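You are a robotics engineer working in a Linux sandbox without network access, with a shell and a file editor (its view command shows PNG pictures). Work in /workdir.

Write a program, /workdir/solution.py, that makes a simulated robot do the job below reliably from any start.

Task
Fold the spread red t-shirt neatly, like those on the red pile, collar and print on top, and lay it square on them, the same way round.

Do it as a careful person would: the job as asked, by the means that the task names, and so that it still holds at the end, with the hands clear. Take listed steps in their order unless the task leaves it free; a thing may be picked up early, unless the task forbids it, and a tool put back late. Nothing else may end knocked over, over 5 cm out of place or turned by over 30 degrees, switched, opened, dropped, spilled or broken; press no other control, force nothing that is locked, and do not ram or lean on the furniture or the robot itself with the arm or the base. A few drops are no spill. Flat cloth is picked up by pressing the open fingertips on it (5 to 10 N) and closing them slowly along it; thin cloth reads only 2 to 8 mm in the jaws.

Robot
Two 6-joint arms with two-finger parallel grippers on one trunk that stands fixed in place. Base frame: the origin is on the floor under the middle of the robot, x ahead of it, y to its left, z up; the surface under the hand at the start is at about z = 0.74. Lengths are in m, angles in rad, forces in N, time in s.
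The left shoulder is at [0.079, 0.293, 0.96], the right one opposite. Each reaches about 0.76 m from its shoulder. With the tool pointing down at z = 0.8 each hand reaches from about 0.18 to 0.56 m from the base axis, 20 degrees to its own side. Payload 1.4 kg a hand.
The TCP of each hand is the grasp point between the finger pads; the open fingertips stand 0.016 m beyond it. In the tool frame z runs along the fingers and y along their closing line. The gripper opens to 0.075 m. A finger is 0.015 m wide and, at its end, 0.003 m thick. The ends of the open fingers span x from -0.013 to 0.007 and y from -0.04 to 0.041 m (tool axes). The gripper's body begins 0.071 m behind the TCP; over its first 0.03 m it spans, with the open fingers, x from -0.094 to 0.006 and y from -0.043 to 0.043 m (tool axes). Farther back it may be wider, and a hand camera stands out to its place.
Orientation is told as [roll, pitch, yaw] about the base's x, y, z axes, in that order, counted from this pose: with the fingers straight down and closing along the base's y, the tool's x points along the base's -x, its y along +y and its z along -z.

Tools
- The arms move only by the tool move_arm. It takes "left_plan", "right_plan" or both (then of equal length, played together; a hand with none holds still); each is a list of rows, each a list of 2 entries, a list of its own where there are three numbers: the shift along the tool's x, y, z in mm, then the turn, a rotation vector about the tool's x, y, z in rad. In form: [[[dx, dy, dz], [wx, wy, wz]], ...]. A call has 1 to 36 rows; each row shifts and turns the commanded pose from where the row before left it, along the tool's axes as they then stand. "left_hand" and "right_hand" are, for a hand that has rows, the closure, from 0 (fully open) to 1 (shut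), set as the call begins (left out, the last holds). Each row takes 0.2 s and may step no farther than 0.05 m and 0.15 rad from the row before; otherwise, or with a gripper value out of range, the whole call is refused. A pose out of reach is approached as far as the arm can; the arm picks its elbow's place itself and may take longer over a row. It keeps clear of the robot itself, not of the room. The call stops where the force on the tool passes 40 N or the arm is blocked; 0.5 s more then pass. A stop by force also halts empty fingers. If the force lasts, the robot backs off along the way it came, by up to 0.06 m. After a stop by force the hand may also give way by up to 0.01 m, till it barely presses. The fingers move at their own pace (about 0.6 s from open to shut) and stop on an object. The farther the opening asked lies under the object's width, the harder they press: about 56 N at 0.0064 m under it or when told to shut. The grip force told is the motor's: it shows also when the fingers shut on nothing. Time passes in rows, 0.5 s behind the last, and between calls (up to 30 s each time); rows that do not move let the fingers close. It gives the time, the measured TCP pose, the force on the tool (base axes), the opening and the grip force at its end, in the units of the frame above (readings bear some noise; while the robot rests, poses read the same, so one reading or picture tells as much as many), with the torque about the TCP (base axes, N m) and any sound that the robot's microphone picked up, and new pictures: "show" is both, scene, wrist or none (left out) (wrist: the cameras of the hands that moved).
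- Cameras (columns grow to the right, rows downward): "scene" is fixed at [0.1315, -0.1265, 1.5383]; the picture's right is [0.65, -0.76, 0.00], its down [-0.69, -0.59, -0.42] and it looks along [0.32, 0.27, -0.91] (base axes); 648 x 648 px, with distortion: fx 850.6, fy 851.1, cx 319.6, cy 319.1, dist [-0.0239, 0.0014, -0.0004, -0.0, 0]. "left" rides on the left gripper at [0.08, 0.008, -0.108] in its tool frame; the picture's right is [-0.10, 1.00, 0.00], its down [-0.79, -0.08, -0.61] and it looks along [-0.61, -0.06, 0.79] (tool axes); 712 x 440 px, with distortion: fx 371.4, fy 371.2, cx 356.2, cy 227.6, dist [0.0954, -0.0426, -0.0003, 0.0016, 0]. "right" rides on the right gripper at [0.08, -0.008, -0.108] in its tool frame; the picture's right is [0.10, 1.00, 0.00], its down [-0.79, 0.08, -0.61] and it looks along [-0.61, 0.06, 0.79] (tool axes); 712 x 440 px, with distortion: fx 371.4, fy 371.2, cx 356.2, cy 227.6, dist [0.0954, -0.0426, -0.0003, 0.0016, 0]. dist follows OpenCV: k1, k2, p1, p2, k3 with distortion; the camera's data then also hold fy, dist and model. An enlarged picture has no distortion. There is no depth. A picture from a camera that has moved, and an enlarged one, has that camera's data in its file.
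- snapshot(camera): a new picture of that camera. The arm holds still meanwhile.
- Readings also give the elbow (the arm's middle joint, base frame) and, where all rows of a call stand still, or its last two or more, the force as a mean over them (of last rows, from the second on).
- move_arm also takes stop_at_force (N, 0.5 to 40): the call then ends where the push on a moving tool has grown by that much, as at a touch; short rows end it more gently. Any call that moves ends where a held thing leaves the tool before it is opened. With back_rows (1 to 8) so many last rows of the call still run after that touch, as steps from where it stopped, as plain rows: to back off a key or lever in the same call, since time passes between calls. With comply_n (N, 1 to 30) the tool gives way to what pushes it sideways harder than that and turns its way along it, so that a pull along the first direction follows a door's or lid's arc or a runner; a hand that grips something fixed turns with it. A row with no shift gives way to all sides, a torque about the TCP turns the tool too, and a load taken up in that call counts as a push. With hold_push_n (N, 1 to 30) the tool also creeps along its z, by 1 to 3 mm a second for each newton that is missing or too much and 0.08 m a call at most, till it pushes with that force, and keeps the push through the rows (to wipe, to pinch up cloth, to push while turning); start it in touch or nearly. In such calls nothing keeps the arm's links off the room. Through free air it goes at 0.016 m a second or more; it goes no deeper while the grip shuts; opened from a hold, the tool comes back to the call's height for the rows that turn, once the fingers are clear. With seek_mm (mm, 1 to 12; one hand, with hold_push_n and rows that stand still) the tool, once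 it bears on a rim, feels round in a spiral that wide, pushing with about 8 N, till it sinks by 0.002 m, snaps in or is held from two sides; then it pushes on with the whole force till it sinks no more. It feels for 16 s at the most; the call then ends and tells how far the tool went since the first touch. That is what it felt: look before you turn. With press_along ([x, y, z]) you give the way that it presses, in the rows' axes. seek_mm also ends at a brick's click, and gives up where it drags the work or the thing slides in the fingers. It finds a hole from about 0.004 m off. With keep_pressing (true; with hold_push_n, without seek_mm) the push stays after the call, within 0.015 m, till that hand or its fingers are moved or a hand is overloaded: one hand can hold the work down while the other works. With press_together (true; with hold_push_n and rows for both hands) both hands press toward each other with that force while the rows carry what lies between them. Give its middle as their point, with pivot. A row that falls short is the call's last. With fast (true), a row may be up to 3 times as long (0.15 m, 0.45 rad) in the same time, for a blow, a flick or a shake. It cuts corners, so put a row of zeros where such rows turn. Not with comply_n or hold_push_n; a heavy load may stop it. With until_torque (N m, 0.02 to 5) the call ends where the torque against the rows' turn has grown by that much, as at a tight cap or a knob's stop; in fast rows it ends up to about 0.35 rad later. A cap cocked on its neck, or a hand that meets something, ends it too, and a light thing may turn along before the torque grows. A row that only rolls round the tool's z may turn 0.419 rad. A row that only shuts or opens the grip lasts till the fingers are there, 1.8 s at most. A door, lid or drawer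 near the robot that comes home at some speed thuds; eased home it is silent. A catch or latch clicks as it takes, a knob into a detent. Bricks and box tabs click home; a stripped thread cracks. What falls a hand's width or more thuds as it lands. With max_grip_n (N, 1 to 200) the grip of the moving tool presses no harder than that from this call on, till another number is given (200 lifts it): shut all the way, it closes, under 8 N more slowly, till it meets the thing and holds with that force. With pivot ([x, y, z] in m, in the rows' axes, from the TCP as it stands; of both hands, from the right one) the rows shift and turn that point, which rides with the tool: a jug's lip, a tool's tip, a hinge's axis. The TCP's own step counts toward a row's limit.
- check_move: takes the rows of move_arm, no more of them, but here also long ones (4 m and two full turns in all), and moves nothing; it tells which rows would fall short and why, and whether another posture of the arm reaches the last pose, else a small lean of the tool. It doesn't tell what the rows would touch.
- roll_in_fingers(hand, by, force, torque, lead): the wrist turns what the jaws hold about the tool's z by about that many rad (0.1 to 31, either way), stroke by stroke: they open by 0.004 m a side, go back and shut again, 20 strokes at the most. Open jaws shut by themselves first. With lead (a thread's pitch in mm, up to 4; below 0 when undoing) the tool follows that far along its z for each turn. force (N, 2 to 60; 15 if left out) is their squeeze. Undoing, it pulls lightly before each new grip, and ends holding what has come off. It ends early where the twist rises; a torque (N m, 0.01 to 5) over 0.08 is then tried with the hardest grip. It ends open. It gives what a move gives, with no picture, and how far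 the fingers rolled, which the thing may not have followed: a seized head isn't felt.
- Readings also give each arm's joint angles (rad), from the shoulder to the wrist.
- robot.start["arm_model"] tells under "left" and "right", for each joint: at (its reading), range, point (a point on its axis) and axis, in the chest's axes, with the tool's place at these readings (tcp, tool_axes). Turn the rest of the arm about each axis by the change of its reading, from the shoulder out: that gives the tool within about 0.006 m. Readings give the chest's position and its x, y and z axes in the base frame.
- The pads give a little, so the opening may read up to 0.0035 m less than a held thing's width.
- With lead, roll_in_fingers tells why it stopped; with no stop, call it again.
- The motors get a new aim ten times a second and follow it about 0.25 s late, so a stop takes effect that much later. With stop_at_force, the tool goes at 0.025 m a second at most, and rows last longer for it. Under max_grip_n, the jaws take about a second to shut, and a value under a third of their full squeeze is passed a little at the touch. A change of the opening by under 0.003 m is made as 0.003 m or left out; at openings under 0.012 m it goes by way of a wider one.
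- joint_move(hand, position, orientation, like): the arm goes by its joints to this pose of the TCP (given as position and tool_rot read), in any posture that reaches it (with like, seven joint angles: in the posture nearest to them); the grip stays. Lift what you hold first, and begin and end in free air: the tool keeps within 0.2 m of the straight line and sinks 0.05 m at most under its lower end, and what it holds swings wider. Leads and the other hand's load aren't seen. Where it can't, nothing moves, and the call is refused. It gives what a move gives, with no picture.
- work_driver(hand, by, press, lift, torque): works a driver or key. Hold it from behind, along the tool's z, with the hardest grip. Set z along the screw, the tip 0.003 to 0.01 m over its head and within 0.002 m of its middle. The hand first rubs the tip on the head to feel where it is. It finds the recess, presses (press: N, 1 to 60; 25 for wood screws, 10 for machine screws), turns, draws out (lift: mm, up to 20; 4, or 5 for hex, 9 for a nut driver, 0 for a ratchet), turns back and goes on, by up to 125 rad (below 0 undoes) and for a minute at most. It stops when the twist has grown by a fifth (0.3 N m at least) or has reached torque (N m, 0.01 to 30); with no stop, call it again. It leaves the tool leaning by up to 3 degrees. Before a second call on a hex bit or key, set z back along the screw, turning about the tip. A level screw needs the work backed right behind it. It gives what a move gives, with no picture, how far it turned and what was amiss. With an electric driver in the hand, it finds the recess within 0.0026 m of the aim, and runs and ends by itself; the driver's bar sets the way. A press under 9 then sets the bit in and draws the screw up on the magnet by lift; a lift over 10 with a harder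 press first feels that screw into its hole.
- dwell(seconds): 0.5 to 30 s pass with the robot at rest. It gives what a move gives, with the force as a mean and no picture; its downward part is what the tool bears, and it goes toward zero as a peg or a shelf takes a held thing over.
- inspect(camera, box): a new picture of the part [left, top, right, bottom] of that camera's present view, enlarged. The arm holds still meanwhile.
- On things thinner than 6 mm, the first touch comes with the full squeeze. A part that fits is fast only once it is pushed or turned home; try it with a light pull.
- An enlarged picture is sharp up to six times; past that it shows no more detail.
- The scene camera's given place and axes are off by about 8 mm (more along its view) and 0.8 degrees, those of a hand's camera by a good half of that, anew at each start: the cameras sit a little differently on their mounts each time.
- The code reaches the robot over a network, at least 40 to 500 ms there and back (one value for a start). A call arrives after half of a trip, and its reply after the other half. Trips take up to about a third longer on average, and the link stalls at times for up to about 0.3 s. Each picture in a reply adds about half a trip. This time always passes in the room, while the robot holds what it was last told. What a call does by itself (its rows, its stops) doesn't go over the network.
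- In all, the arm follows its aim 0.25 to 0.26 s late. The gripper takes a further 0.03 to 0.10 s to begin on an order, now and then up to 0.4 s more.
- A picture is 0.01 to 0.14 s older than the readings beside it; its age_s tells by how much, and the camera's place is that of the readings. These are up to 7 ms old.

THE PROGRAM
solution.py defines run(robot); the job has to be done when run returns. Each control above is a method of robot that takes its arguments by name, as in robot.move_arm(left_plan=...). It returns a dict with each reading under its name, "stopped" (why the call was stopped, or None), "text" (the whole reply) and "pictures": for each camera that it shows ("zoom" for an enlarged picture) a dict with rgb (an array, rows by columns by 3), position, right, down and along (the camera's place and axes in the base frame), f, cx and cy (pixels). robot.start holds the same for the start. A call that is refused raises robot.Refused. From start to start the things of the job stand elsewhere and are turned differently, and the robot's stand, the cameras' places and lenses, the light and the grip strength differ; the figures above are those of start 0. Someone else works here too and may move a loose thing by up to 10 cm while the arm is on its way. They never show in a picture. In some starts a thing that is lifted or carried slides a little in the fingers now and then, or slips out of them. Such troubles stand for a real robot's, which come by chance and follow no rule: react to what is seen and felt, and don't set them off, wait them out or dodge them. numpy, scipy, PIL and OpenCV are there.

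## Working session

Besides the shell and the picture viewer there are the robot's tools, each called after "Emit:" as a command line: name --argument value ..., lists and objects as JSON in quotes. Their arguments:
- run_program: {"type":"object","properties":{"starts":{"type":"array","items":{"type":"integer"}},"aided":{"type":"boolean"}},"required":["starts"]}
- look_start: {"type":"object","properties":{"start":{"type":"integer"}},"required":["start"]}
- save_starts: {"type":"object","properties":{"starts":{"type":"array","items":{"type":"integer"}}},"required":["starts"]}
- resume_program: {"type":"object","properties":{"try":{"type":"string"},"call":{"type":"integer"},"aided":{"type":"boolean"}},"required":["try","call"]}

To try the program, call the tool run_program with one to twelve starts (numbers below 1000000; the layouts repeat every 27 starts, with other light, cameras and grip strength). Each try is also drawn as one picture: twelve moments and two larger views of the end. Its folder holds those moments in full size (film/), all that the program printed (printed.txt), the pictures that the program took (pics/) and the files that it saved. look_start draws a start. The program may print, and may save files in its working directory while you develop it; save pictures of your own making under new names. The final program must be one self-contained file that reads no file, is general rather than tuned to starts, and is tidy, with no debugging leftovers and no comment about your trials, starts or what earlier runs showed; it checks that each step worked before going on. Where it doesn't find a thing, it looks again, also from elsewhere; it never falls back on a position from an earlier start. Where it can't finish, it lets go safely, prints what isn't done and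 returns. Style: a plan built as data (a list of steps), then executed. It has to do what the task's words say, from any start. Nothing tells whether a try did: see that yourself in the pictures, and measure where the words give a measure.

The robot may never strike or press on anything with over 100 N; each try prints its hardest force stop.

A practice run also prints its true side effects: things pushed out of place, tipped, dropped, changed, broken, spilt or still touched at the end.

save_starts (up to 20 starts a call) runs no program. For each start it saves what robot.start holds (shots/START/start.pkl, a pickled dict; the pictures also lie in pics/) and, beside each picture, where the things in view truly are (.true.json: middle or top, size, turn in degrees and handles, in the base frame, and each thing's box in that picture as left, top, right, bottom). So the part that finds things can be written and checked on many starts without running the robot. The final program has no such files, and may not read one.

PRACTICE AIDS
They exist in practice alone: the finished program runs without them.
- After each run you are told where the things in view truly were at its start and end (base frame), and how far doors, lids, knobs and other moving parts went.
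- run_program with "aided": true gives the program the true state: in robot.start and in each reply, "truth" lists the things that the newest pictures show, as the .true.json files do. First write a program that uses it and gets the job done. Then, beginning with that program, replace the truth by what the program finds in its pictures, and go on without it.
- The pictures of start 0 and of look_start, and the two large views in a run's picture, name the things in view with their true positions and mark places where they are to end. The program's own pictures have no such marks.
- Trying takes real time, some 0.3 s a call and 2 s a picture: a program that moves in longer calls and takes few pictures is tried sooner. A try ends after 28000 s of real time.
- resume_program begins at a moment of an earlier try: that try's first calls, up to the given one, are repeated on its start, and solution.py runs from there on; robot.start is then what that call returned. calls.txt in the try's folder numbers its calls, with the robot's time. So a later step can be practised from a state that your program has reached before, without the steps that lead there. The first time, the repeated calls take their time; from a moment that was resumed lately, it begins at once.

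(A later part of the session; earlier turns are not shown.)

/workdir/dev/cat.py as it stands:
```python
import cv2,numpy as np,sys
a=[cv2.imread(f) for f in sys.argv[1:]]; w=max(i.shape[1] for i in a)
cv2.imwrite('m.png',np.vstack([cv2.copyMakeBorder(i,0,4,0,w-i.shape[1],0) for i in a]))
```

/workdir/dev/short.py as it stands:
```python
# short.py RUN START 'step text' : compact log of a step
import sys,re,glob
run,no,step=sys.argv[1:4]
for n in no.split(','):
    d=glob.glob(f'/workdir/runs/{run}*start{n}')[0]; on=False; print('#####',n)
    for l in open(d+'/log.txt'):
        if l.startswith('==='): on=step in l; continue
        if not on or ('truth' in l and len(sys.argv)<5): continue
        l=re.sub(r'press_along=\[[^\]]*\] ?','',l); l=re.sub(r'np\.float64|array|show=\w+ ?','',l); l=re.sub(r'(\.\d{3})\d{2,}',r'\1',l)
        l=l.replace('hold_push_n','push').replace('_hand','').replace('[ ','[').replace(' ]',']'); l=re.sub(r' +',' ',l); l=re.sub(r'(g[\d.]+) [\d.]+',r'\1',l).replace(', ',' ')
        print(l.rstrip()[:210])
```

Emit:
run_program --starts '[1026,1027,1028,1029,1030,1031,1032,1033,1034,1035,1036,1037]' --aided true

```text
start 1026: the program ran to its end; ended at 123 s after 54 calls; force stops 0; side effects: none; picture: runs/023_start1026/film.png
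truly, at the start (base frame, m): small red t-shirt middle [0.491, 0.054, 0.742], its own corners (two of the hem, then the upper outer ends) [[0.21, -0.093, 0.742], [0.257, 0.268, 0.743], [0.653, 0.309, 0.743], [0.581, -0.235, 0.743]], the middle of its top edge [0.713, 0.024, 0.742], 100% lying open; folded red t-shirt middle [0.332, -0.411, 0.771], turned -89.0 degrees; folded red t-shirt middle [0.329, -0.408, 0.75], turned -91.0 degrees
truly, at the end (base frame, m): small red t-shirt middle [0.466, -0.051, 0.753], its own corners (two of the hem, then the upper outer ends) [[0.591, -0.055, 0.744], [0.576, -0.014, 0.744], [0.494, -0.13, 0.759], [0.471, 0.005, 0.76]], the middle of its top edge [0.59, -0.045, 0.742], 25% lying open; folded red t-shirt middle [0.332, -0.411, 0.771], turned -89.0 degrees; folded red t-shirt middle [0.329, -0.408, 0.75], turned -91.0 degrees

start 1027: the program ran to its end; ended at 138 s after 55 calls; force stops 0; side effects: none; picture: runs/023_start1027/film.png
truly, at the start (base frame, m): small red t-shirt middle [0.467, 0.059, 0.742], its own corners (two of the hem, then the upper outer ends) [[0.246, -0.17, 0.742], [0.177, 0.189, 0.743], [0.54, 0.352, 0.743], [0.643, -0.187, 0.743]], the middle of its top edge [0.687, 0.101, 0.742], 100% lying open; folded red t-shirt middle [0.332, -0.411, 0.771], turned -89.0 degrees; folded red t-shirt middle [0.329, -0.408, 0.75], turned -91.0 degrees
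truly, at the end (base frame, m): small red t-shirt middle [0.465, -0.033, 0.752], its own corners (two of the hem, then the upper outer ends) [[0.595, -0.054, 0.744], [0.589, 0.011, 0.746], [0.477, -0.105, 0.752], [0.474, 0.017, 0.754]], the middle of its top edge [0.59, -0.036, 0.742], 25% lying open; folded red t-shirt middle [0.332, -0.411, 0.771], turned -89.0 degrees; folded red t-shirt middle [0.329, -0.408, 0.75], turned -91.0 degrees

start 1028: the program ran to its end; ended at 136 s after 54 calls; force stops 0; side effects: none; picture: runs/023_start1028/film.png
truly, at the start (base frame, m): small red t-shirt middle [0.49, 0.011, 0.742], its own corners (two of the hem, then the upper outer ends) [[0.242, -0.186, 0.742], [0.22, 0.178, 0.743], [0.6, 0.293, 0.743], [0.633, -0.255, 0.743]], the middle of its top edge [0.714, 0.025, 0.742], 100% lying open; folded red t-shirt middle [0.332, -0.461, 0.771], turned -89.0 degrees; folded red t-shirt middle [0.329, -0.458, 0.75], turned -91.0 degrees
truly, at the end (base frame, m): small red t-shirt middle [0.461, -0.04, 0.753], its own corners (two of the hem, then the upper outer ends) [[0.57, -0.037, 0.744], [0.588, 0.013, 0.762], [0.466, -0.112, 0.753], [0.448, 0.024, 0.749]], the middle of its top edge [0.587, -0.053, 0.742], 26% lying open; folded red t-shirt middle [0.332, -0.461, 0.771], turned -89.0 degrees; folded red t-shirt middle [0.329, -0.458, 0.75], turned -91.0 degrees

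start 1029: the program ran to its end; ended at 126 s after 55 calls; force stops 0; side effects: none; picture: runs/023_start1029/film.png
truly, at the start (base frame, m): small red t-shirt middle [0.467, 0.096, 0.742], its own corners (two of the hem, then the upper outer ends) [[0.216, -0.098, 0.742], [0.199, 0.267, 0.743], [0.581, 0.376, 0.743], [0.606, -0.172, 0.743]], the middle of its top edge [0.691, 0.106, 0.742], 100% lying open; folded red t-shirt middle [0.382, -0.411, 0.771], turned -89.0 degrees; folded red t-shirt middle [0.379, -0.408, 0.75], turned -91.0 degrees
truly, at the end (base frame, m): small red t-shirt middle [0.477, -0.045, 0.754], its own corners (two of the hem, then the upper outer ends) [[0.6, -0.068, 0.744], [0.583, -0.01, 0.752], [0.508, -0.113, 0.752], [0.524, -0.014, 0.751]], the middle of its top edge [0.605, -0.049, 0.742], 25% lying open; folded red t-shirt middle [0.382, -0.411, 0.771], turned -89.0 degrees; folded red t-shirt middle [0.379, -0.408, 0.75], turned -91.0 degrees

start 1030: the program ran to its end; ended at 139 s after 54 calls; force stops 0; side effects: none; picture: runs/023_start1030/film.png
truly, at the start (base frame, m): small red t-shirt middle [0.486, 0.088, 0.742], its own corners (two of the hem, then the upper outer ends) [[0.179, 0.008, 0.742], [0.307, 0.349, 0.743], [0.702, 0.3, 0.743], [0.509, -0.214, 0.743]], the middle of its top edge [0.696, 0.009, 0.742], 100% lying open; folded red t-shirt middle [0.332, -0.411, 0.771], turned -89.0 degrees; folded red t-shirt middle [0.329, -0.408, 0.75], turned -91.0 degrees
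truly, at the end (base frame, m): small red t-shirt middle [0.456, -0.045, 0.753], its own corners (two of the hem, then the upper outer ends) [[0.581, -0.08, 0.745], [0.575, 0.0, 0.746], [0.465, -0.111, 0.754], [0.491, 0.003, 0.751]], the middle of its top edge [0.581, -0.05, 0.742], 26% lying open; folded red t-shirt middle [0.332, -0.411, 0.771], turned -89.0 degrees; folded red t-shirt middle [0.329, -0.408, 0.75], turned -91.0 degrees

start 1031: the program ran to its end; ended at 147 s after 62 calls; force stops 0; side effects: none; picture: runs/023_start1031/film.png
truly, at the start (base frame, m): small red t-shirt middle [0.456, -0.009, 0.742], its own corners (two of the hem, then the upper outer ends) [[0.228, -0.23, 0.742], [0.171, 0.13, 0.743], [0.538, 0.282, 0.743], [0.624, -0.26, 0.743]], the middle of its top edge [0.677, 0.027, 0.742], 100% lying open; folded red t-shirt middle [0.332, -0.511, 0.771], turned -89.0 degrees; folded red t-shirt middle [0.329, -0.508, 0.75], turned -91.0 degrees
truly, at the end (base frame, m): small red t-shirt middle [0.449, -0.031, 0.753], its own corners (two of the hem, then the upper outer ends) [[0.569, -0.072, 0.751], [0.563, 0.013, 0.754], [0.452, -0.106, 0.755], [0.448, 0.043, 0.751]], the middle of its top edge [0.576, -0.02, 0.742], 25% lying open; folded red t-shirt middle [0.332, -0.511, 0.771], turned -89.0 degrees; folded red t-shirt middle [0.329, -0.508, 0.75], turned -91.0 degrees

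start 1032: the program ran to its end; ended at 133 s after 55 calls; force stops 0; side effects: none; picture: runs/023_start1032/film.png
truly, at the start (base frame, m): small red t-shirt middle [0.481, 0.003, 0.742], its own corners (two of the hem, then the upper outer ends) [[0.243, -0.207, 0.742], [0.203, 0.155, 0.743], [0.577, 0.29, 0.743], [0.638, -0.256, 0.743]], the middle of its top edge [0.704, 0.028, 0.742], 100% lying open; folded red t-shirt middle [0.332, -0.461, 0.771], turned -89.0 degrees; folded red t-shirt middle [0.329, -0.458, 0.75], turned -91.0 degrees
truly, at the end (base frame, m): small red t-shirt middle [0.46, -0.051, 0.753], its own corners (two of the hem, then the upper outer ends) [[0.577, -0.089, 0.745], [0.599, -0.043, 0.742], [0.497, -0.099, 0.749], [0.483, -0.007, 0.759]], the middle of its top edge [0.576, -0.073, 0.742], 25% lying open; folded red t-shirt middle [0.332, -0.461, 0.771], turned -89.0 degrees; folded red t-shirt middle [0.329, -0.458, 0.75], turned -91.0 degrees

start 1033: the program ran to its end; ended at 133 s after 54 calls; force stops 0; side effects: none; picture: runs/023_start1033/film.png
truly, at the start (base frame, m): small red t-shirt middle [0.454, -0.003, 0.742], its own corners (two of the hem, then the upper outer ends) [[0.221, -0.218, 0.742], [0.172, 0.143, 0.743], [0.544, 0.286, 0.743], [0.616, -0.258, 0.743]], the middle of its top edge [0.676, 0.027, 0.742], 100% lying open; folded red t-shirt middle [0.332, -0.461, 0.771], turned -89.0 degrees; folded red t-shirt middle [0.329, -0.458, 0.75], turned -91.0 degrees
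truly, at the end (base frame, m): small red t-shirt middle [0.455, -0.034, 0.752], its own corners (two of the hem, then the upper outer ends) [[0.59, -0.072, 0.75], [0.578, 0.019, 0.75], [0.459, -0.129, 0.754], [0.448, 0.033, 0.747]], the middle of its top edge [0.581, -0.041, 0.742], 26% lying open; folded red t-shirt middle [0.332, -0.461, 0.771], turned -89.0 degrees

start 1034: the program ran to its end; ended at 128 s after 55 calls; force stops 0; side effects: none; picture: runs/023_start1034/film.png
truly, at the start (base frame, m): small red t-shirt middle [0.51, 0.151, 0.742], its own corners (two of the hem, then the upper outer ends) [[0.228, 0.006, 0.742], [0.278, 0.367, 0.743], [0.673, 0.405, 0.743], [0.598, -0.139, 0.743]], the middle of its top edge [0.732, 0.12, 0.742], 100% lying open; folded red t-shirt middle [0.382, -0.361, 0.771], turned -89.0 degrees; folded red t-shirt middle [0.379, -0.358, 0.75], turned -91.0 degrees
truly, at the end (base frame, m): small red t-shirt middle [0.466, -0.048, 0.752], its own corners (two of the hem, then the upper outer ends) [[0.604, -0.072, 0.744], [0.578, 0.0, 0.747], [0.468, -0.125, 0.75], [0.468, -0.007, 0.759]], the middle of its top edge [0.59, -0.052, 0.742], 27% lying open; folded red t-shirt middle [0.382, -0.361, 0.771], turned -89.0 degrees; folded red t-shirt middle [0.379, -0.358, 0.75], turned -91.0 degrees

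start 1035: the program ran to its end; ended at 126 s after 54 calls; force stops 0; side effects: none; picture: runs/023_start1035/film.png
truly, at the start (base frame, m): small red t-shirt middle [0.516, 0.024, 0.742], its own corners (two of the hem, then the upper outer ends) [[0.252, -0.152, 0.742], [0.261, 0.212, 0.743], [0.65, 0.295, 0.743], [0.636, -0.254, 0.743]], the middle of its top edge [0.74, 0.018, 0.742], 100% lying open; folded red t-shirt middle [0.382, -0.411, 0.771], turned -89.0 degrees; folded red t-shirt middle [0.379, -0.408, 0.75], turned -91.0 degrees
truly, at the end (base frame, m): small red t-shirt middle [0.456, -0.044, 0.754], its own corners (two of the hem, then the upper outer ends) [[0.572, -0.042, 0.746], [0.557, -0.012, 0.746], [0.48, -0.109, 0.757], [0.456, 0.015, 0.756]], the middle of its top edge [0.58, -0.035, 0.742], 24% lying open; folded red t-shirt middle [0.382, -0.411, 0.771], turned -89.0 degrees; folded red t-shirt middle [0.379, -0.408, 0.75], turned -91.0 degrees

start 1036: the program ran to its end; ended at 125 s after 54 calls; force stops 0; side effects: none; picture: runs/023_start1036/film.png
truly, at the start (base frame, m): small red t-shirt middle [0.477, 0.038, 0.742], its own corners (two of the hem, then the upper outer ends) [[0.24, -0.173, 0.742], [0.198, 0.19, 0.743], [0.572, 0.325, 0.743], [0.634, -0.221, 0.743]], the middle of its top edge [0.699, 0.063, 0.742], 100% lying open; folded red t-shirt middle [0.332, -0.461, 0.771], turned -89.0 degrees; folded red t-shirt middle [0.329, -0.458, 0.75], turned -91.0 degrees
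truly, at the end (base frame, m): small red t-shirt middle [0.465, -0.028, 0.752], its own corners (two of the hem, then the upper outer ends) [[0.593, -0.065, 0.745], [0.584, 0.005, 0.744], [0.477, -0.097, 0.758], [0.468, 0.036, 0.752]], the middle of its top edge [0.59, -0.027, 0.742], 26% lying open; folded red t-shirt middle [0.332, -0.461, 0.771], turned -89.0 degrees; folded red t-shirt middle [0.329, -0.458, 0.75], turned -91.0 degrees

start 1037: the program ran to its end; ended at 123 s after 53 calls; force stops 0; side effects: none; picture: runs/023_start1037/film.png
truly, at the start (base frame, m): small red t-shirt middle [0.451, 0.067, 0.742], its own corners (two of the hem, then the upper outer ends) [[0.168, -0.077, 0.742], [0.22, 0.284, 0.743], [0.615, 0.321, 0.743], [0.538, -0.223, 0.743]], the middle of its top edge [0.673, 0.035, 0.742], 100% lying open; folded red t-shirt middle [0.333, -0.411, 0.771], turned -89.0 degrees; folded red t-shirt middle [0.33, -0.407, 0.75], turned -91.0 degrees
truly, at the end (base frame, m): small red t-shirt middle [0.466, -0.033, 0.754], its own corners (two of the hem, then the upper outer ends) [[0.591, -0.05, 0.745], [0.572, -0.002, 0.747], [0.467, -0.102, 0.755], [0.468, 0.015, 0.756]], the middle of its top edge [0.59, -0.037, 0.742], 25% lying open; folded red t-shirt middle [0.333, -0.411, 0.771], turned -89.0 degrees; folded red t-shirt middle [0.33, -0.407, 0.75], turned -91.0 degrees
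```

```bash
cd /workdir/dev && BARE=1 python3 stage.py 023 'fold the left' look last 6 0.0013 -0.03,0.53,-0.15,0.16 && cp m.png m1.png && BARE=1 python3 stage.py 023 'fold the hem' look last 6 0.0013 -0.16,0.17,-0.155,0.155 && cp m.png m2.png; cd ..; for s in 1026 1027 1028 1029 1030 1031 1032 1033 1034 1035 1036 1037; do echo $s; grep -E "\* over \{|\* look" runs/023_start$s/log.txt | sed -E 's/array//g; s/ +/ /g' | cut -c1-150; done | grep -vE "1\. 1\. 1\. 1\. \]$" | head -90
```

```text
1026
 * look 0.949 shirt [ 0.233 0.052 -0.039 1. 1. 0.088 0.084]
 * look 0.9946 shirt [ 0.238 -0.057 0.02 1. 1. 0.091 0.083]
 * over {'left': ([0.001, 0.001]), 'right': ([-0.001, 0. ])} shirt [ 0.237 -0.049 0.018 1. 1. 0.091 0.083]
 * look 0.9992 shirt [ 0.234 -0.057 0.023 0.106 0.097 0.085 0.074]
 * look 0.9577 shirt [ 0.466 -0.043 0.11 0.225 0.183 0.005]
1027
 * look 0.9073 shirt [0.234 0.04 0.032 1. 1. 0.092 0.083]
 * look 0.8776 shirt [ 0.239 -0.057 0.016 1. 1. 0.094 0.082]
 * over {'left': ([ 0. , -0.001]), 'right': ([0. , 0.001])} shirt [ 0.227 -0.043 0.009 1. 1. 0.094 0.082]
 * look 0.9053 shirt [ 0.232 -0.049 0.014 0.112 0.101 0.09 0.077]
 * look 0.9751 shirt [ 0.457 -0.029 0.038 0.228 0.187 -0.012]
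1028
 * look 0.7915 shirt [ 0.223 0.054 -0.064 1. 1. 0.094 0.094]
 * look 0.8754 shirt [ 0.236 -0.058 0.029 1. 1. 0.101 0.089]
 * over {'left': ([0.003, 0.001]), 'right': ([ 0. , -0.001])} shirt [ 0.231 -0.058 0.06 1. 1. 0.101 0.089]
 * look 0.7923 shirt [ 0.23 -0.06 0.073 0.108 0.108 0.104 0.089]
 * look 0.9149 shirt [ 0.468 -0.019 0.07 0.224 0.213 0.001]
1029
 * look 0.9123 shirt [0.23 0.05 0.011 1. 1. 0.092 0.077]
 * look 0.9513 shirt [ 0.237 -0.053 0.006 1. 1. 0.096 0.075]
 * over {'left': ([0.002, 0. ]), 'right': ([-0.001, -0.001])} shirt [ 0.234 -0.043 0.005 1. 1. 0.096 0.075]
 * look 0.9327 shirt [ 0.235 -0.045 -0.006 0.107 0.103 0.093 0.067]
 * look 0.9549 shirt [ 0.471 -0.035 0.05 0.229 0.185 0.009]
1030
 * look 0.9979 shirt [ 0.229 0.055 -0.006 1. 1. 0.097 0.08 ]
 * look 0.9933 shirt [ 0.238 -0.056 -0.002 1. 1. 0.099 0.081]
 * over {'left': ([ 0.001, -0. ]), 'right': ([-0.001, 0.001])} shirt [ 0.234 -0.043 -0.005 1. 1. 0.099 0.081]
 * look 1.0 shirt [ 0.233 -0.046 -0.011 0.107 0.1 0.097 0.074]
 * look 0.9678 shirt [ 0.461 -0.045 -0.019 0.23 0.189 0.044]
1031
 * look 0.9939 shirt [ 0.216 0.048 -0.047 1. 1. 0.098 0.082]
 * look 0.9903 shirt [ 0.236 -0.054 0.011 1. 1. 0.105 0.08 ]
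 * look 0.9924 shirt [ 0.233 -0.047 0.007 1. 1. 0.105 0.079]
 * over {'left': ([ 0.002, -0.001]), 'right': ([-0. , 0.002])} shirt [ 0.228 -0.033 -0.011 1. 1. 0.105 0.079]
 * look 0.9935 shirt [ 0.228 -0.033 -0.029 0.114 0.09 0.104 0.069]
 * look 0.8869 shirt [ 0.457 -0.03 0.04 0.226 0.191 0.05 ]
1032
 * look 0.8823 shirt [ 0.22 0.046 -0.018 1. 1. 0.09 0.084]
 * look 0.9236 shirt [ 0.238 -0.056 0.013 1. 1. 0.094 0.084]
 * over {'left': ([0.001, 0.001]), 'right': ([0.001, 0.001])} shirt [ 0.232 -0.049 0.016 1. 1. 0.094 0.084]
 * look 0.8888 shirt [ 0.235 -0.054 0.002 0.11 0.093 0.09 0.072]
 * look 0.7471 shirt [ 0.48 -0.04 -0.151 0.23 0.197 -0.009]
1033
 * look 0.9328 shirt [ 0.219 0.049 -0.045 1. 1. 0.099 0.076]
 * look 0.9345 shirt [ 0.238 -0.055 0.007 1. 1. 0.104 0.073]
 * over {'left': ([ 0. , -0.001]), 'right': ([-0.001, 0. ])} shirt [ 0.231 -0.046 0.001 1. 1. 0.104 0.073]
 * look 0.9374 shirt [ 0.232 -0.051 -0.007 0.114 0.094 0.102 0.062]
 * look 0.8989 shirt [ 0.465 -0.027 0.038 0.229 0.192 0.014]
1034
 * look 0.97 shirt [0.231 0.049 0.006 1. 1. 0.105 0.09 ]
 * look 0.9875 shirt [ 0.238 -0.057 0.012 1. 1. 0.108 0.09 ]
 * over {'left': ([0.002, 0.001]), 'right': ([-0.001, -0.002])} shirt [ 0.229 -0.048 0.019 1. 1. 0.108 0.09 ]
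 * look 0.9903 shirt [ 0.233 -0.051 0.033 0.107 0.109 0.106 0.092]
 * look 0.9136 shirt [ 0.481 -0.035 0.116 0.236 0.202 0.017]
1035
 * look 0.9975 shirt [0.229 0.041 0.005 1. 1. 0.086 0.081]
 * look 0.9898 shirt [ 0.238 -0.057 0.02 1. 1. 0.089 0.08 ]
 * over {'left': ([0.001, 0.002]), 'right': ([-0.001, -0.001])} shirt [ 0.232 -0.047 0.018 1. 1. 0.089 0.08 ]
 * look 0.9974 shirt [ 0.232 -0.056 0.021 0.103 0.098 0.081 0.072]
 * look 0.9197 shirt [ 0.463 -0.046 0.106 0.228 0.18 0.01 ]
1036
 * look 0.9933 shirt [ 0.215 0.051 -0.033 1. 1. 0.094 0.081]
 * look 0.9793 shirt [ 0.237 -0.055 0.021 1. 1. 0.097 0.079]
 * over {'left': ([0.001, 0.001]), 'right': ([-0. , -0.001])} shirt [ 0.234 -0.048 0.021 1. 1. 0.097 0.079]
 * look 0.976 shirt [ 0.232 -0.047 0.002 0.111 0.097 0.097 0.072]
 * look 0.9843 shirt [ 0.464 -0.027 -0.001 0.227 0.19 -0.001]
1037
 * look 0.9962 shirt [ 0.229 0.049 -0.009 1. 1. 0.099 0.086]
 * look 0.9842 shirt [ 0.241 -0.056 0.016 1. 1. 0.101 0.087]
 * over {'left': ([0.002, 0. ]), 'right': ([0., 0.])} shirt [ 0.234 -0.047 0.022 1. 1. 0.101 0.087]
 * look 0.9853 shirt [ 0.236 -0.05 0.021 0.106 0.101 0.097 0.082]
 * look 0.8337 shirt [ 0.456 -0.03 -0.045 0.224 0.189 0.025]
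```

View /workdir/dev/m1.png

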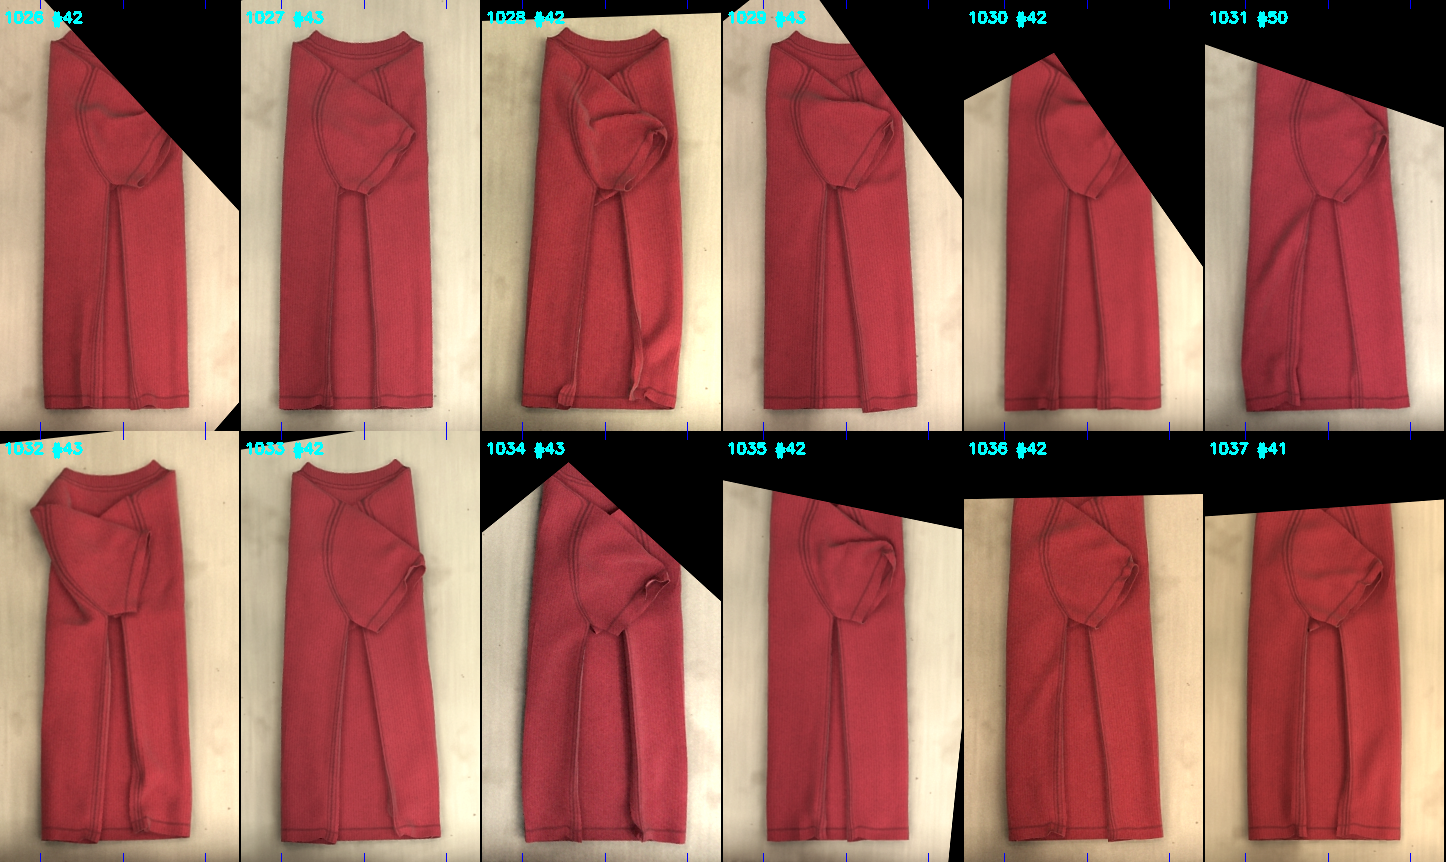

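View /workdir/dev/m2.png

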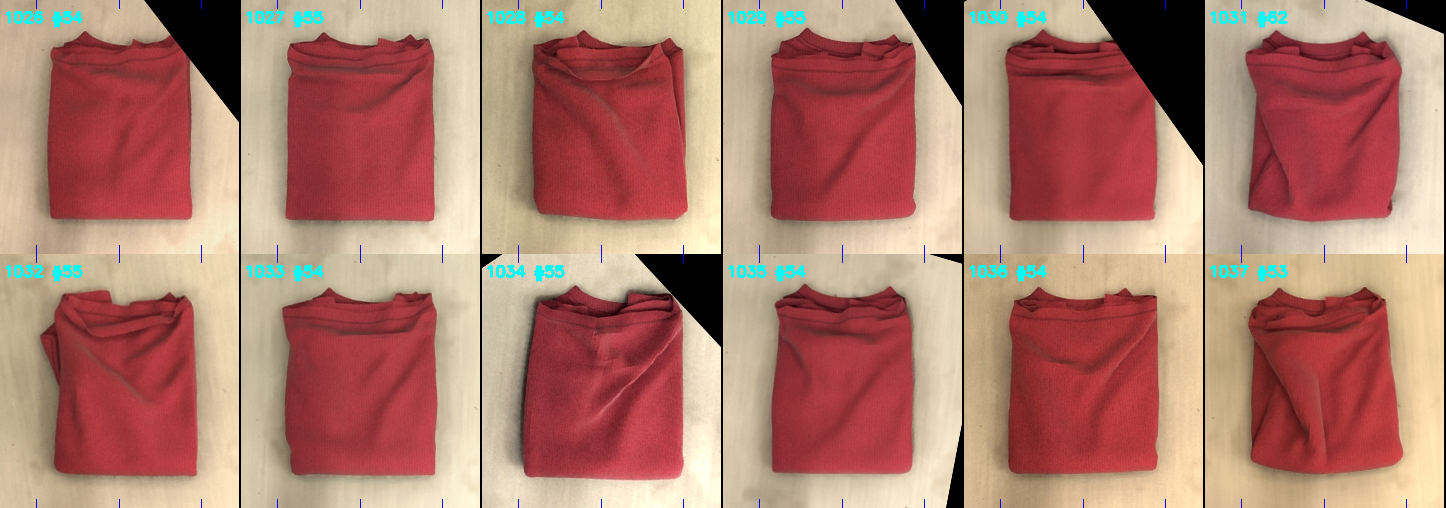

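```bash
cd /workdir && python3 dev/short.py 022 999,1001 'lay the shirt' t | cut -c1-260; cat dev/seq.py dev/lib.py
```

```text
##### 999
#81 [197.4] n=7 l [0.329 0.44 0.95] a[-1.1 -0. 0.] F[-3 -2 -2] g0.0059 | r [0.332 -0.441 0.949] a[1.1 -0.01 0. ] F[-5 1 -1] g0.0055
 * look 0.9059 shirt [0.35 0.14 3.109 0.233 0.225 0.015]
 truth in own frame: own [[0.111 -0.054] [0.101 0.039] [0.019 -0.015] [0.012 0.024]] neck [0.11 0.007] top 0.785 corners [[-0.117 0.117] [-0.122 -0.105] [0.095 -0.108] [0.1 0.112]]
#82 [201.5] n=15 left=0.4 right=0.4 l [0.459 0.227 0.776] a[-1.61 -0.04 0.45] F[1 0 1] g0.0449 | r [0.453 0.047 0.777] a[1.54 0.04 0.45] F[-2 -3 1] g0.0445
 * hover {'right': (0.0 ([-0. 0.])) 'left': (0.0 ([0. 0.]))} shirt [0.35 0.14 3.109 0.233 0.225 0.015]
#83 [202.4] n=1 l [0.458 0.228 0.761] a[-1.61 -0.05 0.45] F[-2 0 1] g0.0449 | r [0.453 0.045 0.761] a[1.54 0.05 0.45] F[-4 -3 1] g0.0445
#84 [205.1] n=10 push=6 l [0.459 0.226 0.745] a[-1.61 -0.04 0.45] F[-1 0 6] g0.0449 | r [0.456 0.046 0.747] a[1.54 0.04 0.45] F[-1 -1 6] g0.0449
#85 [206.5] n=4 push=6 l [0.458 0.227 0.744] a[-1.6 -0.05 0.45] F[0 0 8] g0.0452 | r [0.455 0.047 0.747] a[1.54 0.03 0.46] F[-1 -1 6] g0.0449
#86 [208.5] n=4 push=6 left=1.0 right=1.0 l [0.456 0.225 0.744] a[-1.6 -0.05 0.46] F[0 1 8] g0.0047 | r [0.455 0.051 0.747] a[1.54 0.04 0.48] F[-2 -2 8] g0.0051
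 * pinched 0.8525 {'left': ([-0.095 -0.088]) 'right': ([-0.103 0.086])} shirt [0.357 0.142 3.093 0.233 0.225 0.015]
 truth in own frame: own [[0.1 -0.063] [0.091 0.048] [0.016 -0.014] [0.011 0.025]] neck [0.107 0.006] top 0.781 corners [[-0.108 0.118] [-0.099 -0.105] [0.091 -0.109] [0.1 0.112]]
#87 [211.8] n=12 l [0.477 0.224 0.988] a[-1.62 0.29 0.45] F[-6 0 -3] g0.0039 | r [0.469 0.049 0.979] a[1.52 -0.36 0.51] F[-4 -3 -3] g0.0051
 * hanging shirt [0.357 0.142 3.093 0.233 0.225 0.015]
 truth in own frame: own [[-0.111 -0.088] [-0.109 0.07] [-0.102 -0.009] [-0.133 0.015]] neck [-0.13 -0.009] top 1.009 corners [[-0.123 0.118] [-0.133 -0.111] [-0.081 -0.123] [-0.073 0.09]]
#88 [215.4] n=13 l [0.466 -0.038 0.96] a[-1.56 0.3 0.45] F[3 -3 1] g0.0039 | r [0.468 -0.213 0.951] a[1.58 -0.29 0.45] F[4 1 2] g0.0051
 * beyond shirt [0.357 0.142 3.093 0.233 0.225 0.015]
 truth in own frame: own [[-0.119 0.171] [-0.115 0.354] [-0.113 0.271] [-0.144 0.273]] neck [-0.129 0.266] top 0.979 corners [[-0.15 0.37] [-0.141 0.155] [-0.089 0.145] [-0.088 0.368]]
#89 [220.1] n=18 l [0.231 -0.044 0.8 ] a[-1.56 0.08 0.44] F[-2 3 1] g0.0039 | r [0.239 -0.215 0.798] a[1.6 -0.13 0.45] F[-3 0 1] g0.0051
#90 [221.1] n=1 l [0.227 -0.044 0.801] a[-1.56 0.07 0.43] F[1 0 -1] g0.0039 | r [0.234 -0.215 0.803] a[1.6 -0.12 0.44] F[-1 0 -1] g0.0051
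#91 [221.9] n=1 l [0.226 -0.044 0.802] a[-1.56 0.06 0.43] F[2 -2 0] g0.0039 | r [0.229 -0.214 0.802] a[1.6 -0.1 0.45] F[1 -2 0] g0.0051
 * draped shirt [0.322 -0.128 0.017 0.233 0.225 0.015]
 truth in own frame: own [[0.099 0.106] [0.091 -0.11] [0.05 -0.004] [0.04 -0.018]] neck [0.125 -0.008] top 0.823 corners [[-0.087 -0.114] [0.104 -0.129] [0.108 0.117] [-0.097 0.106]]
#92 [223.4] n=4 left=0.53 right=0.53 l [0.203 -0.041 0.799] a[-1.69 -0.2 0.44] F[-4 5 0] g0.0347 | r [0.202 -0.217 0.799] a[1.71 0.13 0.46] F[-4 0 0] g0.0351
#93 [225.0] n=5 l [0.194 -0.04 0.889] a[-1.69 -0.2 0.44] F[-1 0 -3] g0.0347 | r [0.194 -0.218 0.888] a[1.71 0.14 0.45] F[1 0 -2] g0.0351
#94 [228.1] n=12 l [0.33 0.44 0.949] a[-1.1 0. -0.01] F[-2 -1 -2] g0.0347 | r [0.329 -0.44 0.949] a[1.11 0. -0. ] F[-2 2 -2] g0.0351
 * laid shirt [0.322 -0.128 0.017 0.233 0.225 0.015]
 truth in own frame: own [[0.099 0.106] [0.093 -0.109] [0.05 -0.004] [0.041 -0.018]] neck [0.126 -0.008] top 0.812 corners [[-0.113 -0.106] [0.106 -0.128] [0.108 0.117] [-0.117 0.104]]
#95 [229.2] n=1 l [0.331 0.44 0.951] a[-1.1 -0. -0.] F[1 0 0] g0.0347 | r [0.331 -0.441 0.951] a[1.1 0. -0.] F[1 0 1] g0.0351
#96 [232.7] n=12 left=0.92 l [0.28 -0.059 0.972] a[-1.06 0.02 0.14] F[-4 8 -4] g0.0055 | r [0.329 -0.441 0.95] a[1.09 0. -0. ] F[3 -1 1] g0.0351
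#97 [235.9] n=12 right=0.92 l [0.33 0.441 0.95] a[-1.1 0. -0.01] F[-1 -1 -1] g0.0055 | r [0.253 -0.172 0.968] a[0.62 -0. -0.11] F[-3 -4 -2] g0.0059
 * pile 0.8014 shirt [0.321 -0.13 -0.044 0.234 0.224 0.1 ] pile [0.321 -0.13 -0.044 0.234 0.224 0.1 ]
 truth in own frame: own [[0.093 0.113] [0.1 -0.102] [0.051 0.0] [0.044 -0.014]] neck [0.127 0.001] top 0.812 corners [[-0.105 -0.111] [0.115 -0.12] [0.102 0.124] [-0.121 0.098]]
 truth pile [([0.33 -0.132 0.771] -88.0) ([0.329 -0.13 0.75] -90.0)]
##### 1001
#81 [214.2] n=7 l [0.33 0.443 0.95] a[-1.1 0. -0.] F[-1 -1 0] g0.0063 | r [0.33 -0.439 0.949] a[1.1 -0. -0.] F[-3 2 -1] g0.0055
 * look 0.8196 shirt [0.363 0.135 3.051 0.224 0.197 0.083]
 truth in own frame: own [[0.119 -0.032] [0.128 0.059] [0.043 -0.013] [0.028 0.031]] neck [0.109 0.007] top 0.785 corners [[-0.094 0.109] [-0.115 -0.086] [0.117 -0.084] [0.113 0.108]]
#82 [218.4] n=15 left=0.4 right=0.4 l [0.474 0.2 0.775] a[-1.66 -0.04 0.45] F[0 0 2] g0.0454 | r [0.46 0.053 0.775] a[1.48 0.04 0.45] F[-2 -2 2] g0.0456
 * hover {'right': ((1.0) ([-0.001 0.014])) 'left': (0.0 ([0. 0.]))} shirt [0.363 0.135 3.051 0.224 0.197 0.083]
#83 [219.7] n=1 l [0.47 0.2 0.762] a[-1.66 -0.05 0.45] F[0 0 1] g0.0454 | r [0.453 0.038 0.757] a[1.49 0.06 0.44] F[6 5 -1] g0.0456
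#84 [220.6] n=1 l [0.471 0.201 0.762] a[-1.66 -0.05 0.45] F[-4 0 1] g0.0454 | r [0.457 0.038 0.762] a[1.48 0.04 0.45] F[6 5 -2] g0.0456
#85 [223.3] n=10 push=6 l [0.473 0.2 0.741] a[-1.66 -0.04 0.45] F[-1 1 5] g0.0454 | r [0.462 0.041 0.747] a[1.48 0.02 0.47] F[0 0 2] g0.0456
#86 [224.8] n=4 push=6 l [0.473 0.199 0.74] a[-1.66 -0.04 0.45] F[0 0 6] g0.0454 | r [0.463 0.041 0.742] a[1.48 0.02 0.48] F[-1 -1 5] g0.0456
#87 [226.4] n=4 push=6 l [0.474 0.199 0.74] a[-1.66 -0.04 0.45] F[0 0 7] g0.0456 | r [0.463 0.042 0.741] a[1.48 0.02 0.48] F[-2 -1 6] g0.0456
#88 [228.9] n=4 push=6 left=1.0 right=1.0 l [0.475 0.196 0.739] a[-1.66 -0.03 0.46] F[-3 0 7] g0.0019 | r [0.464 0.047 0.742] a[1.48 0.01 0.5] F[-3 -2 8] g0.0036
 * pinched 0.6162 {'left': ([-0.1  -0.069]) 'right': ([-0.101 0.08])} shirt [0.37 0.135 3.064 0.224 0.197 0.083]
 truth in own frame: own [[0.104 -0.076] [0.128 0.06] [0.043 -0.015] [0.03 0.031]] neck [0.111 0.004] top 0.781 corners [[-0.095 0.107] [-0.114 -0.084] [0.084 -0.123] [0.116 0.105]]
#89 [232.3] n=11 l [0.491 0.195 0.982] a[-1.64 0.54 0.45] F[0 -1 -1] g0.0019 | r [0.479 0.042 0.969] a[1.49 -0.54 0.45] F[-2 -2 -3] g0.0034
 * hanging shirt [0.37 0.135 3.064 0.224 0.197 0.083]
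 truth in own frame: own [[-0.13 -0.13] [-0.074 0.089] [-0.138 0.01] [-0.117 -0.021]] neck [-0.134 0.027] top 0.992 corners [[-0.099 0.121] [-0.177 -0.104] [-0.089 -0.125] [-0.043 0.107]]
#90 [236.2] n=13 l [0.476 -0.061 0.944] a[-1.57 0.54 0.44] F[6 -4 1] g0.0019 | r [0.477 -0.211 0.944] a[1.58 -0.55 0.45] F[-3 0 1] g0.0034
 * beyond shirt [0.37 0.135 3.064 0.224 0.197 0.083]
 truth in own frame: own [[-0.117 0.144] [-0.058 0.313] [-0.138 0.275] [-0.128 0.234]] neck [-0.143 0.29] top 0.969 corners [[-0.135 0.367] [-0.192 0.15] [-0.113 0.129] [-0.037 0.359]]
#91 [241.0] n=18 l [0.249 -0.066 0.8 ] a[-1.55 0.18 0.47] F[-1 1 1] g0.0019 | r [0.255 -0.212 0.799] a[1.58 -0.2 0.45] F[-1 1 0] g0.0034
#92 [242.4] n=1 l [0.246 -0.066 0.802] a[-1.56 0.16 0.45] F[0 1 0] g0.0019 | r [0.251 -0.213 0.803] a[1.58 -0.18 0.46] F[-3 1 -1] g0.0034
#93 [243.4] n=1 l [0.244 -0.065 0.801] a[-1.56 0.15 0.45] F[0 1 1] g0.0019 | r [0.248 -0.212 0.803] a[1.58 -0.16 0.46] F[-1 -1 0] g0.0034
 * draped shirt [0.335 -0.132 0.011 0.224 0.197 0.083]
 truth in own frame: own [[0.129 0.099] [0.062 -0.063] [0.076 -0.026] [0.115 0.015]] neck [0.121 -0.06] top 0.825 corners [[0.087 -0.136] [0.128 0.112] [-0.075 0.094] [-0.094 -0.099]]
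#94 [245.0] n=4 left=0.53 right=0.53 l [0.222 -0.062 0.798] a[-1.59 0.05 0.43] F[-3 4 1] g0.0349 | r [0.217 -0.215 0.798] a[1.6 -0.07 0.44] F[-3 -1 0] g0.0353
#95 [246.7] n=5 l [0.213 -0.06 0.886] a[-1.59 0.05 0.43] F[0 2 -2] g0.0349 | r [0.211 -0.215 0.888] a[1.6 -0.07 0.45] F[0 -1 -3] g0.0353
#96 [249.9] n=12 l [0.328 0.441 0.95] a[-1.1 -0. -0.] F[-4 -2 -2] g0.0349 | r [0.33 -0.439 0.95] a[1.1 0. -0.01] F[-3 2 -3] g0.0353
 * laid shirt [0.335 -0.132 0.011 0.224 0.197 0.083]
 truth in own frame: own [[0.128 0.098] [0.062 -0.063] [0.077 -0.025] [0.115 0.015]] neck [0.123 -0.059] top 0.822 corners [[0.089 -0.134] [0.128 0.113] [-0.074 0.096] [-0.11 -0.094]]
#97 [251.2] n=1 l [0.33 0.44 0.951] a[-1.1 0. -0.] F[-2 0 0] g0.0349 | r [0.33 -0.439 0.95] a[1.1 0. -0.] F[-2 0 -1] g0.0353
#98 [254.8] n=12 left=0.92 l [0.292 -0.067 0.972] a[-1.04 0.02 0.18] F[-4 7 -4] g0.0057 | r [0.33 -0.44 0.95] a[1.1 -0. 0.] F[1 0 0] g0.0353
#99 [258.2] n=12 right=0.92 l [0.328 0.441 0.952] a[-1.09 0. -0.01] F[-4 -2 -2] g0.0057 | r [0.263 -0.174 0.967] a[0.57 -0.01 -0.07] F[-3 -4 -3] g0.0065
 * pile 0.5897 shirt [0.334 -0.135 -0.037 0.234 0.208 0.124] pile [0.334 -0.135 -0.037 0.234 0.208 0.124]
 truth in own frame: own [[0.124 0.106] [0.066 -0.058] [0.079 -0.018] [0.116 0.023]] neck [0.127 -0.051] top 0.822 corners [[0.096 -0.127] [0.124 0.121] [-0.077 0.095] [-0.104 -0.096]]
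 truth pile [([0.334 -0.132 0.771] -89.0) ([0.331 -0.131 0.75] -90.0)]
# seq.py RUN starts step notes cam scale
from lib import *
run,starts,step,whats,cams,sc=sys.argv[1:7]; ims=[]; whats=whats.split(','); cams=cams.split(',')
for d in dirs(run):
    if str(no(d)) not in starts.split(','): continue
    cur=''; got={}
    for nt in notes(d):
        if nt['what'].startswith('==='): cur=nt['what']
        elif step in cur: got[nt['what']]=nt['n']
    for w in whats:
        for cam in cams:
            n=got.get(w,0)
            while n>0 and not os.path.exists(f'{d}/v/{n:03d}_{cam}.png'): n-=1
            im=cv2.imread(f'{d}/v/{n:03d}_{cam}.png') if n else np.zeros((100,100,3),np.uint8)
            im=cv2.resize(bright(im),None,fx=float(sc),fy=float(sc),interpolation=cv2.INTER_AREA); cv2.putText(im,f'{no(d)} {w} #{n}',(3,16),0,.5,(255,255,0),2); ims.append(im)
tile(ims,len(whats)*len(cams))
import sys,glob,pickle,json,os,numpy as np,cv2
SRC={}
def code(path='/workdir/solution.py'):
    g={'__name__':'sol'}; exec(open(path).read(),g); return g
def notes(d):
    out=[]
    with open(d+'/v/notes.pkl','rb') as f:
        while True:
            try: out.append(pickle.load(f))
            except EOFError: return out
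def dirs(run):
    return sorted([d for r in run.split('+') for d in glob.glob(f'/workdir/runs/{r}*')],key=lambda d:(os.path.basename(d)[:3],int(d.split('start')[1].split('_')[0])))
def no(d): return int(d.split('start')[1].split('_')[0])
def reading(d,n):
    r=pickle.load(open(f'{d}/v/{n:03d}.pkl','rb'))
    for k,p in r['pictures'].items(): p['rgb']=cv2.imread(f'{d}/v/{n:03d}_{k}.png')[:,:,::-1]
    return r
class Fake:
    def __init__(s,d): s.start=pickle.load(open(f'/workdir/shots/{no(d)%27}/start.pkl','rb'))
def eyes(g,d,note=None):
    b=g['Body'](Fake(d)); e=g['Eyes'](b)
    if note:
        e.errors=note['errors']
        for h,a in b.planner.arms.items(): a.offset=e.errors[h][6:]
    return e
def views(e,d,n):
    e.body.reading=reading(d,n); vs=e.views()
    for v in vs: v.rgb=e.body.reading['pictures'][v.name]['rgb']
    return vs
def shape(g,s): return g[s[0]](s[1],s[2])
def rect(v,origin,heading,box,z,res=0.0015):
    # picture with +along upward, +across leftward
    a=np.arange(box[1],box[0],-res); c=np.arange(box[3],box[2],-res)
    A,C=np.meshgrid(a,c,indexing='ij'); u=np.array([np.cos(heading),np.sin(heading)]); w=np.array([-u[1],u[0]])
    P=origin+A[...,None]*u+C[...,None]*w
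    px,dep=v.project(np.dstack([P,np.full(A.shape,z)])); px=np.float32(np.clip(px,-9999,9999)); px[dep<0.02]=-99
    im=cv2.remap(np.ascontiguousarray(v.rgb[:,:,::-1]),px[...,0],px[...,1],cv2.INTER_LINEAR)
    return im,P
def bright(im):
    red=(im[...,2].astype(float)-im[...,1])/(im[...,2]+8.)>0.36
    k=170/np.percentile(im[...,2][red],70) if red.sum()>100 else 1
    return np.clip(im*k,0,255).astype(np.uint8)
def tile(ims,cols,out='/workdir/dev/m.png'):
    h=max(i.shape[0] for i in ims); w=max(i.shape[1] for i in ims)
    ims=[cv2.copyMakeBorder(i,0,h-i.shape[0],0,w-i.shape[1]+2,0) for i in ims]
    while len(ims)%cols: ims.append(ims[0]*0)
    cv2.imwrite(out,np.vstack([np.hstack(ims[i:i+cols]) for i in range(0,len(ims),cols)]))
```

```bash
cd /workdir/dev && python3 seq.py 022 999,1023 'lay the shirt' hover left,right,scene 0.6 && cp m.png m1.png && python3 seq.py 022 999,1023 'lay the shirt' pinched,hanging,beyond,draped,laid scene 0.45 && cp m.png m2.png && python3 cat.py m1.png m2.png
```

```text
(no output)
```

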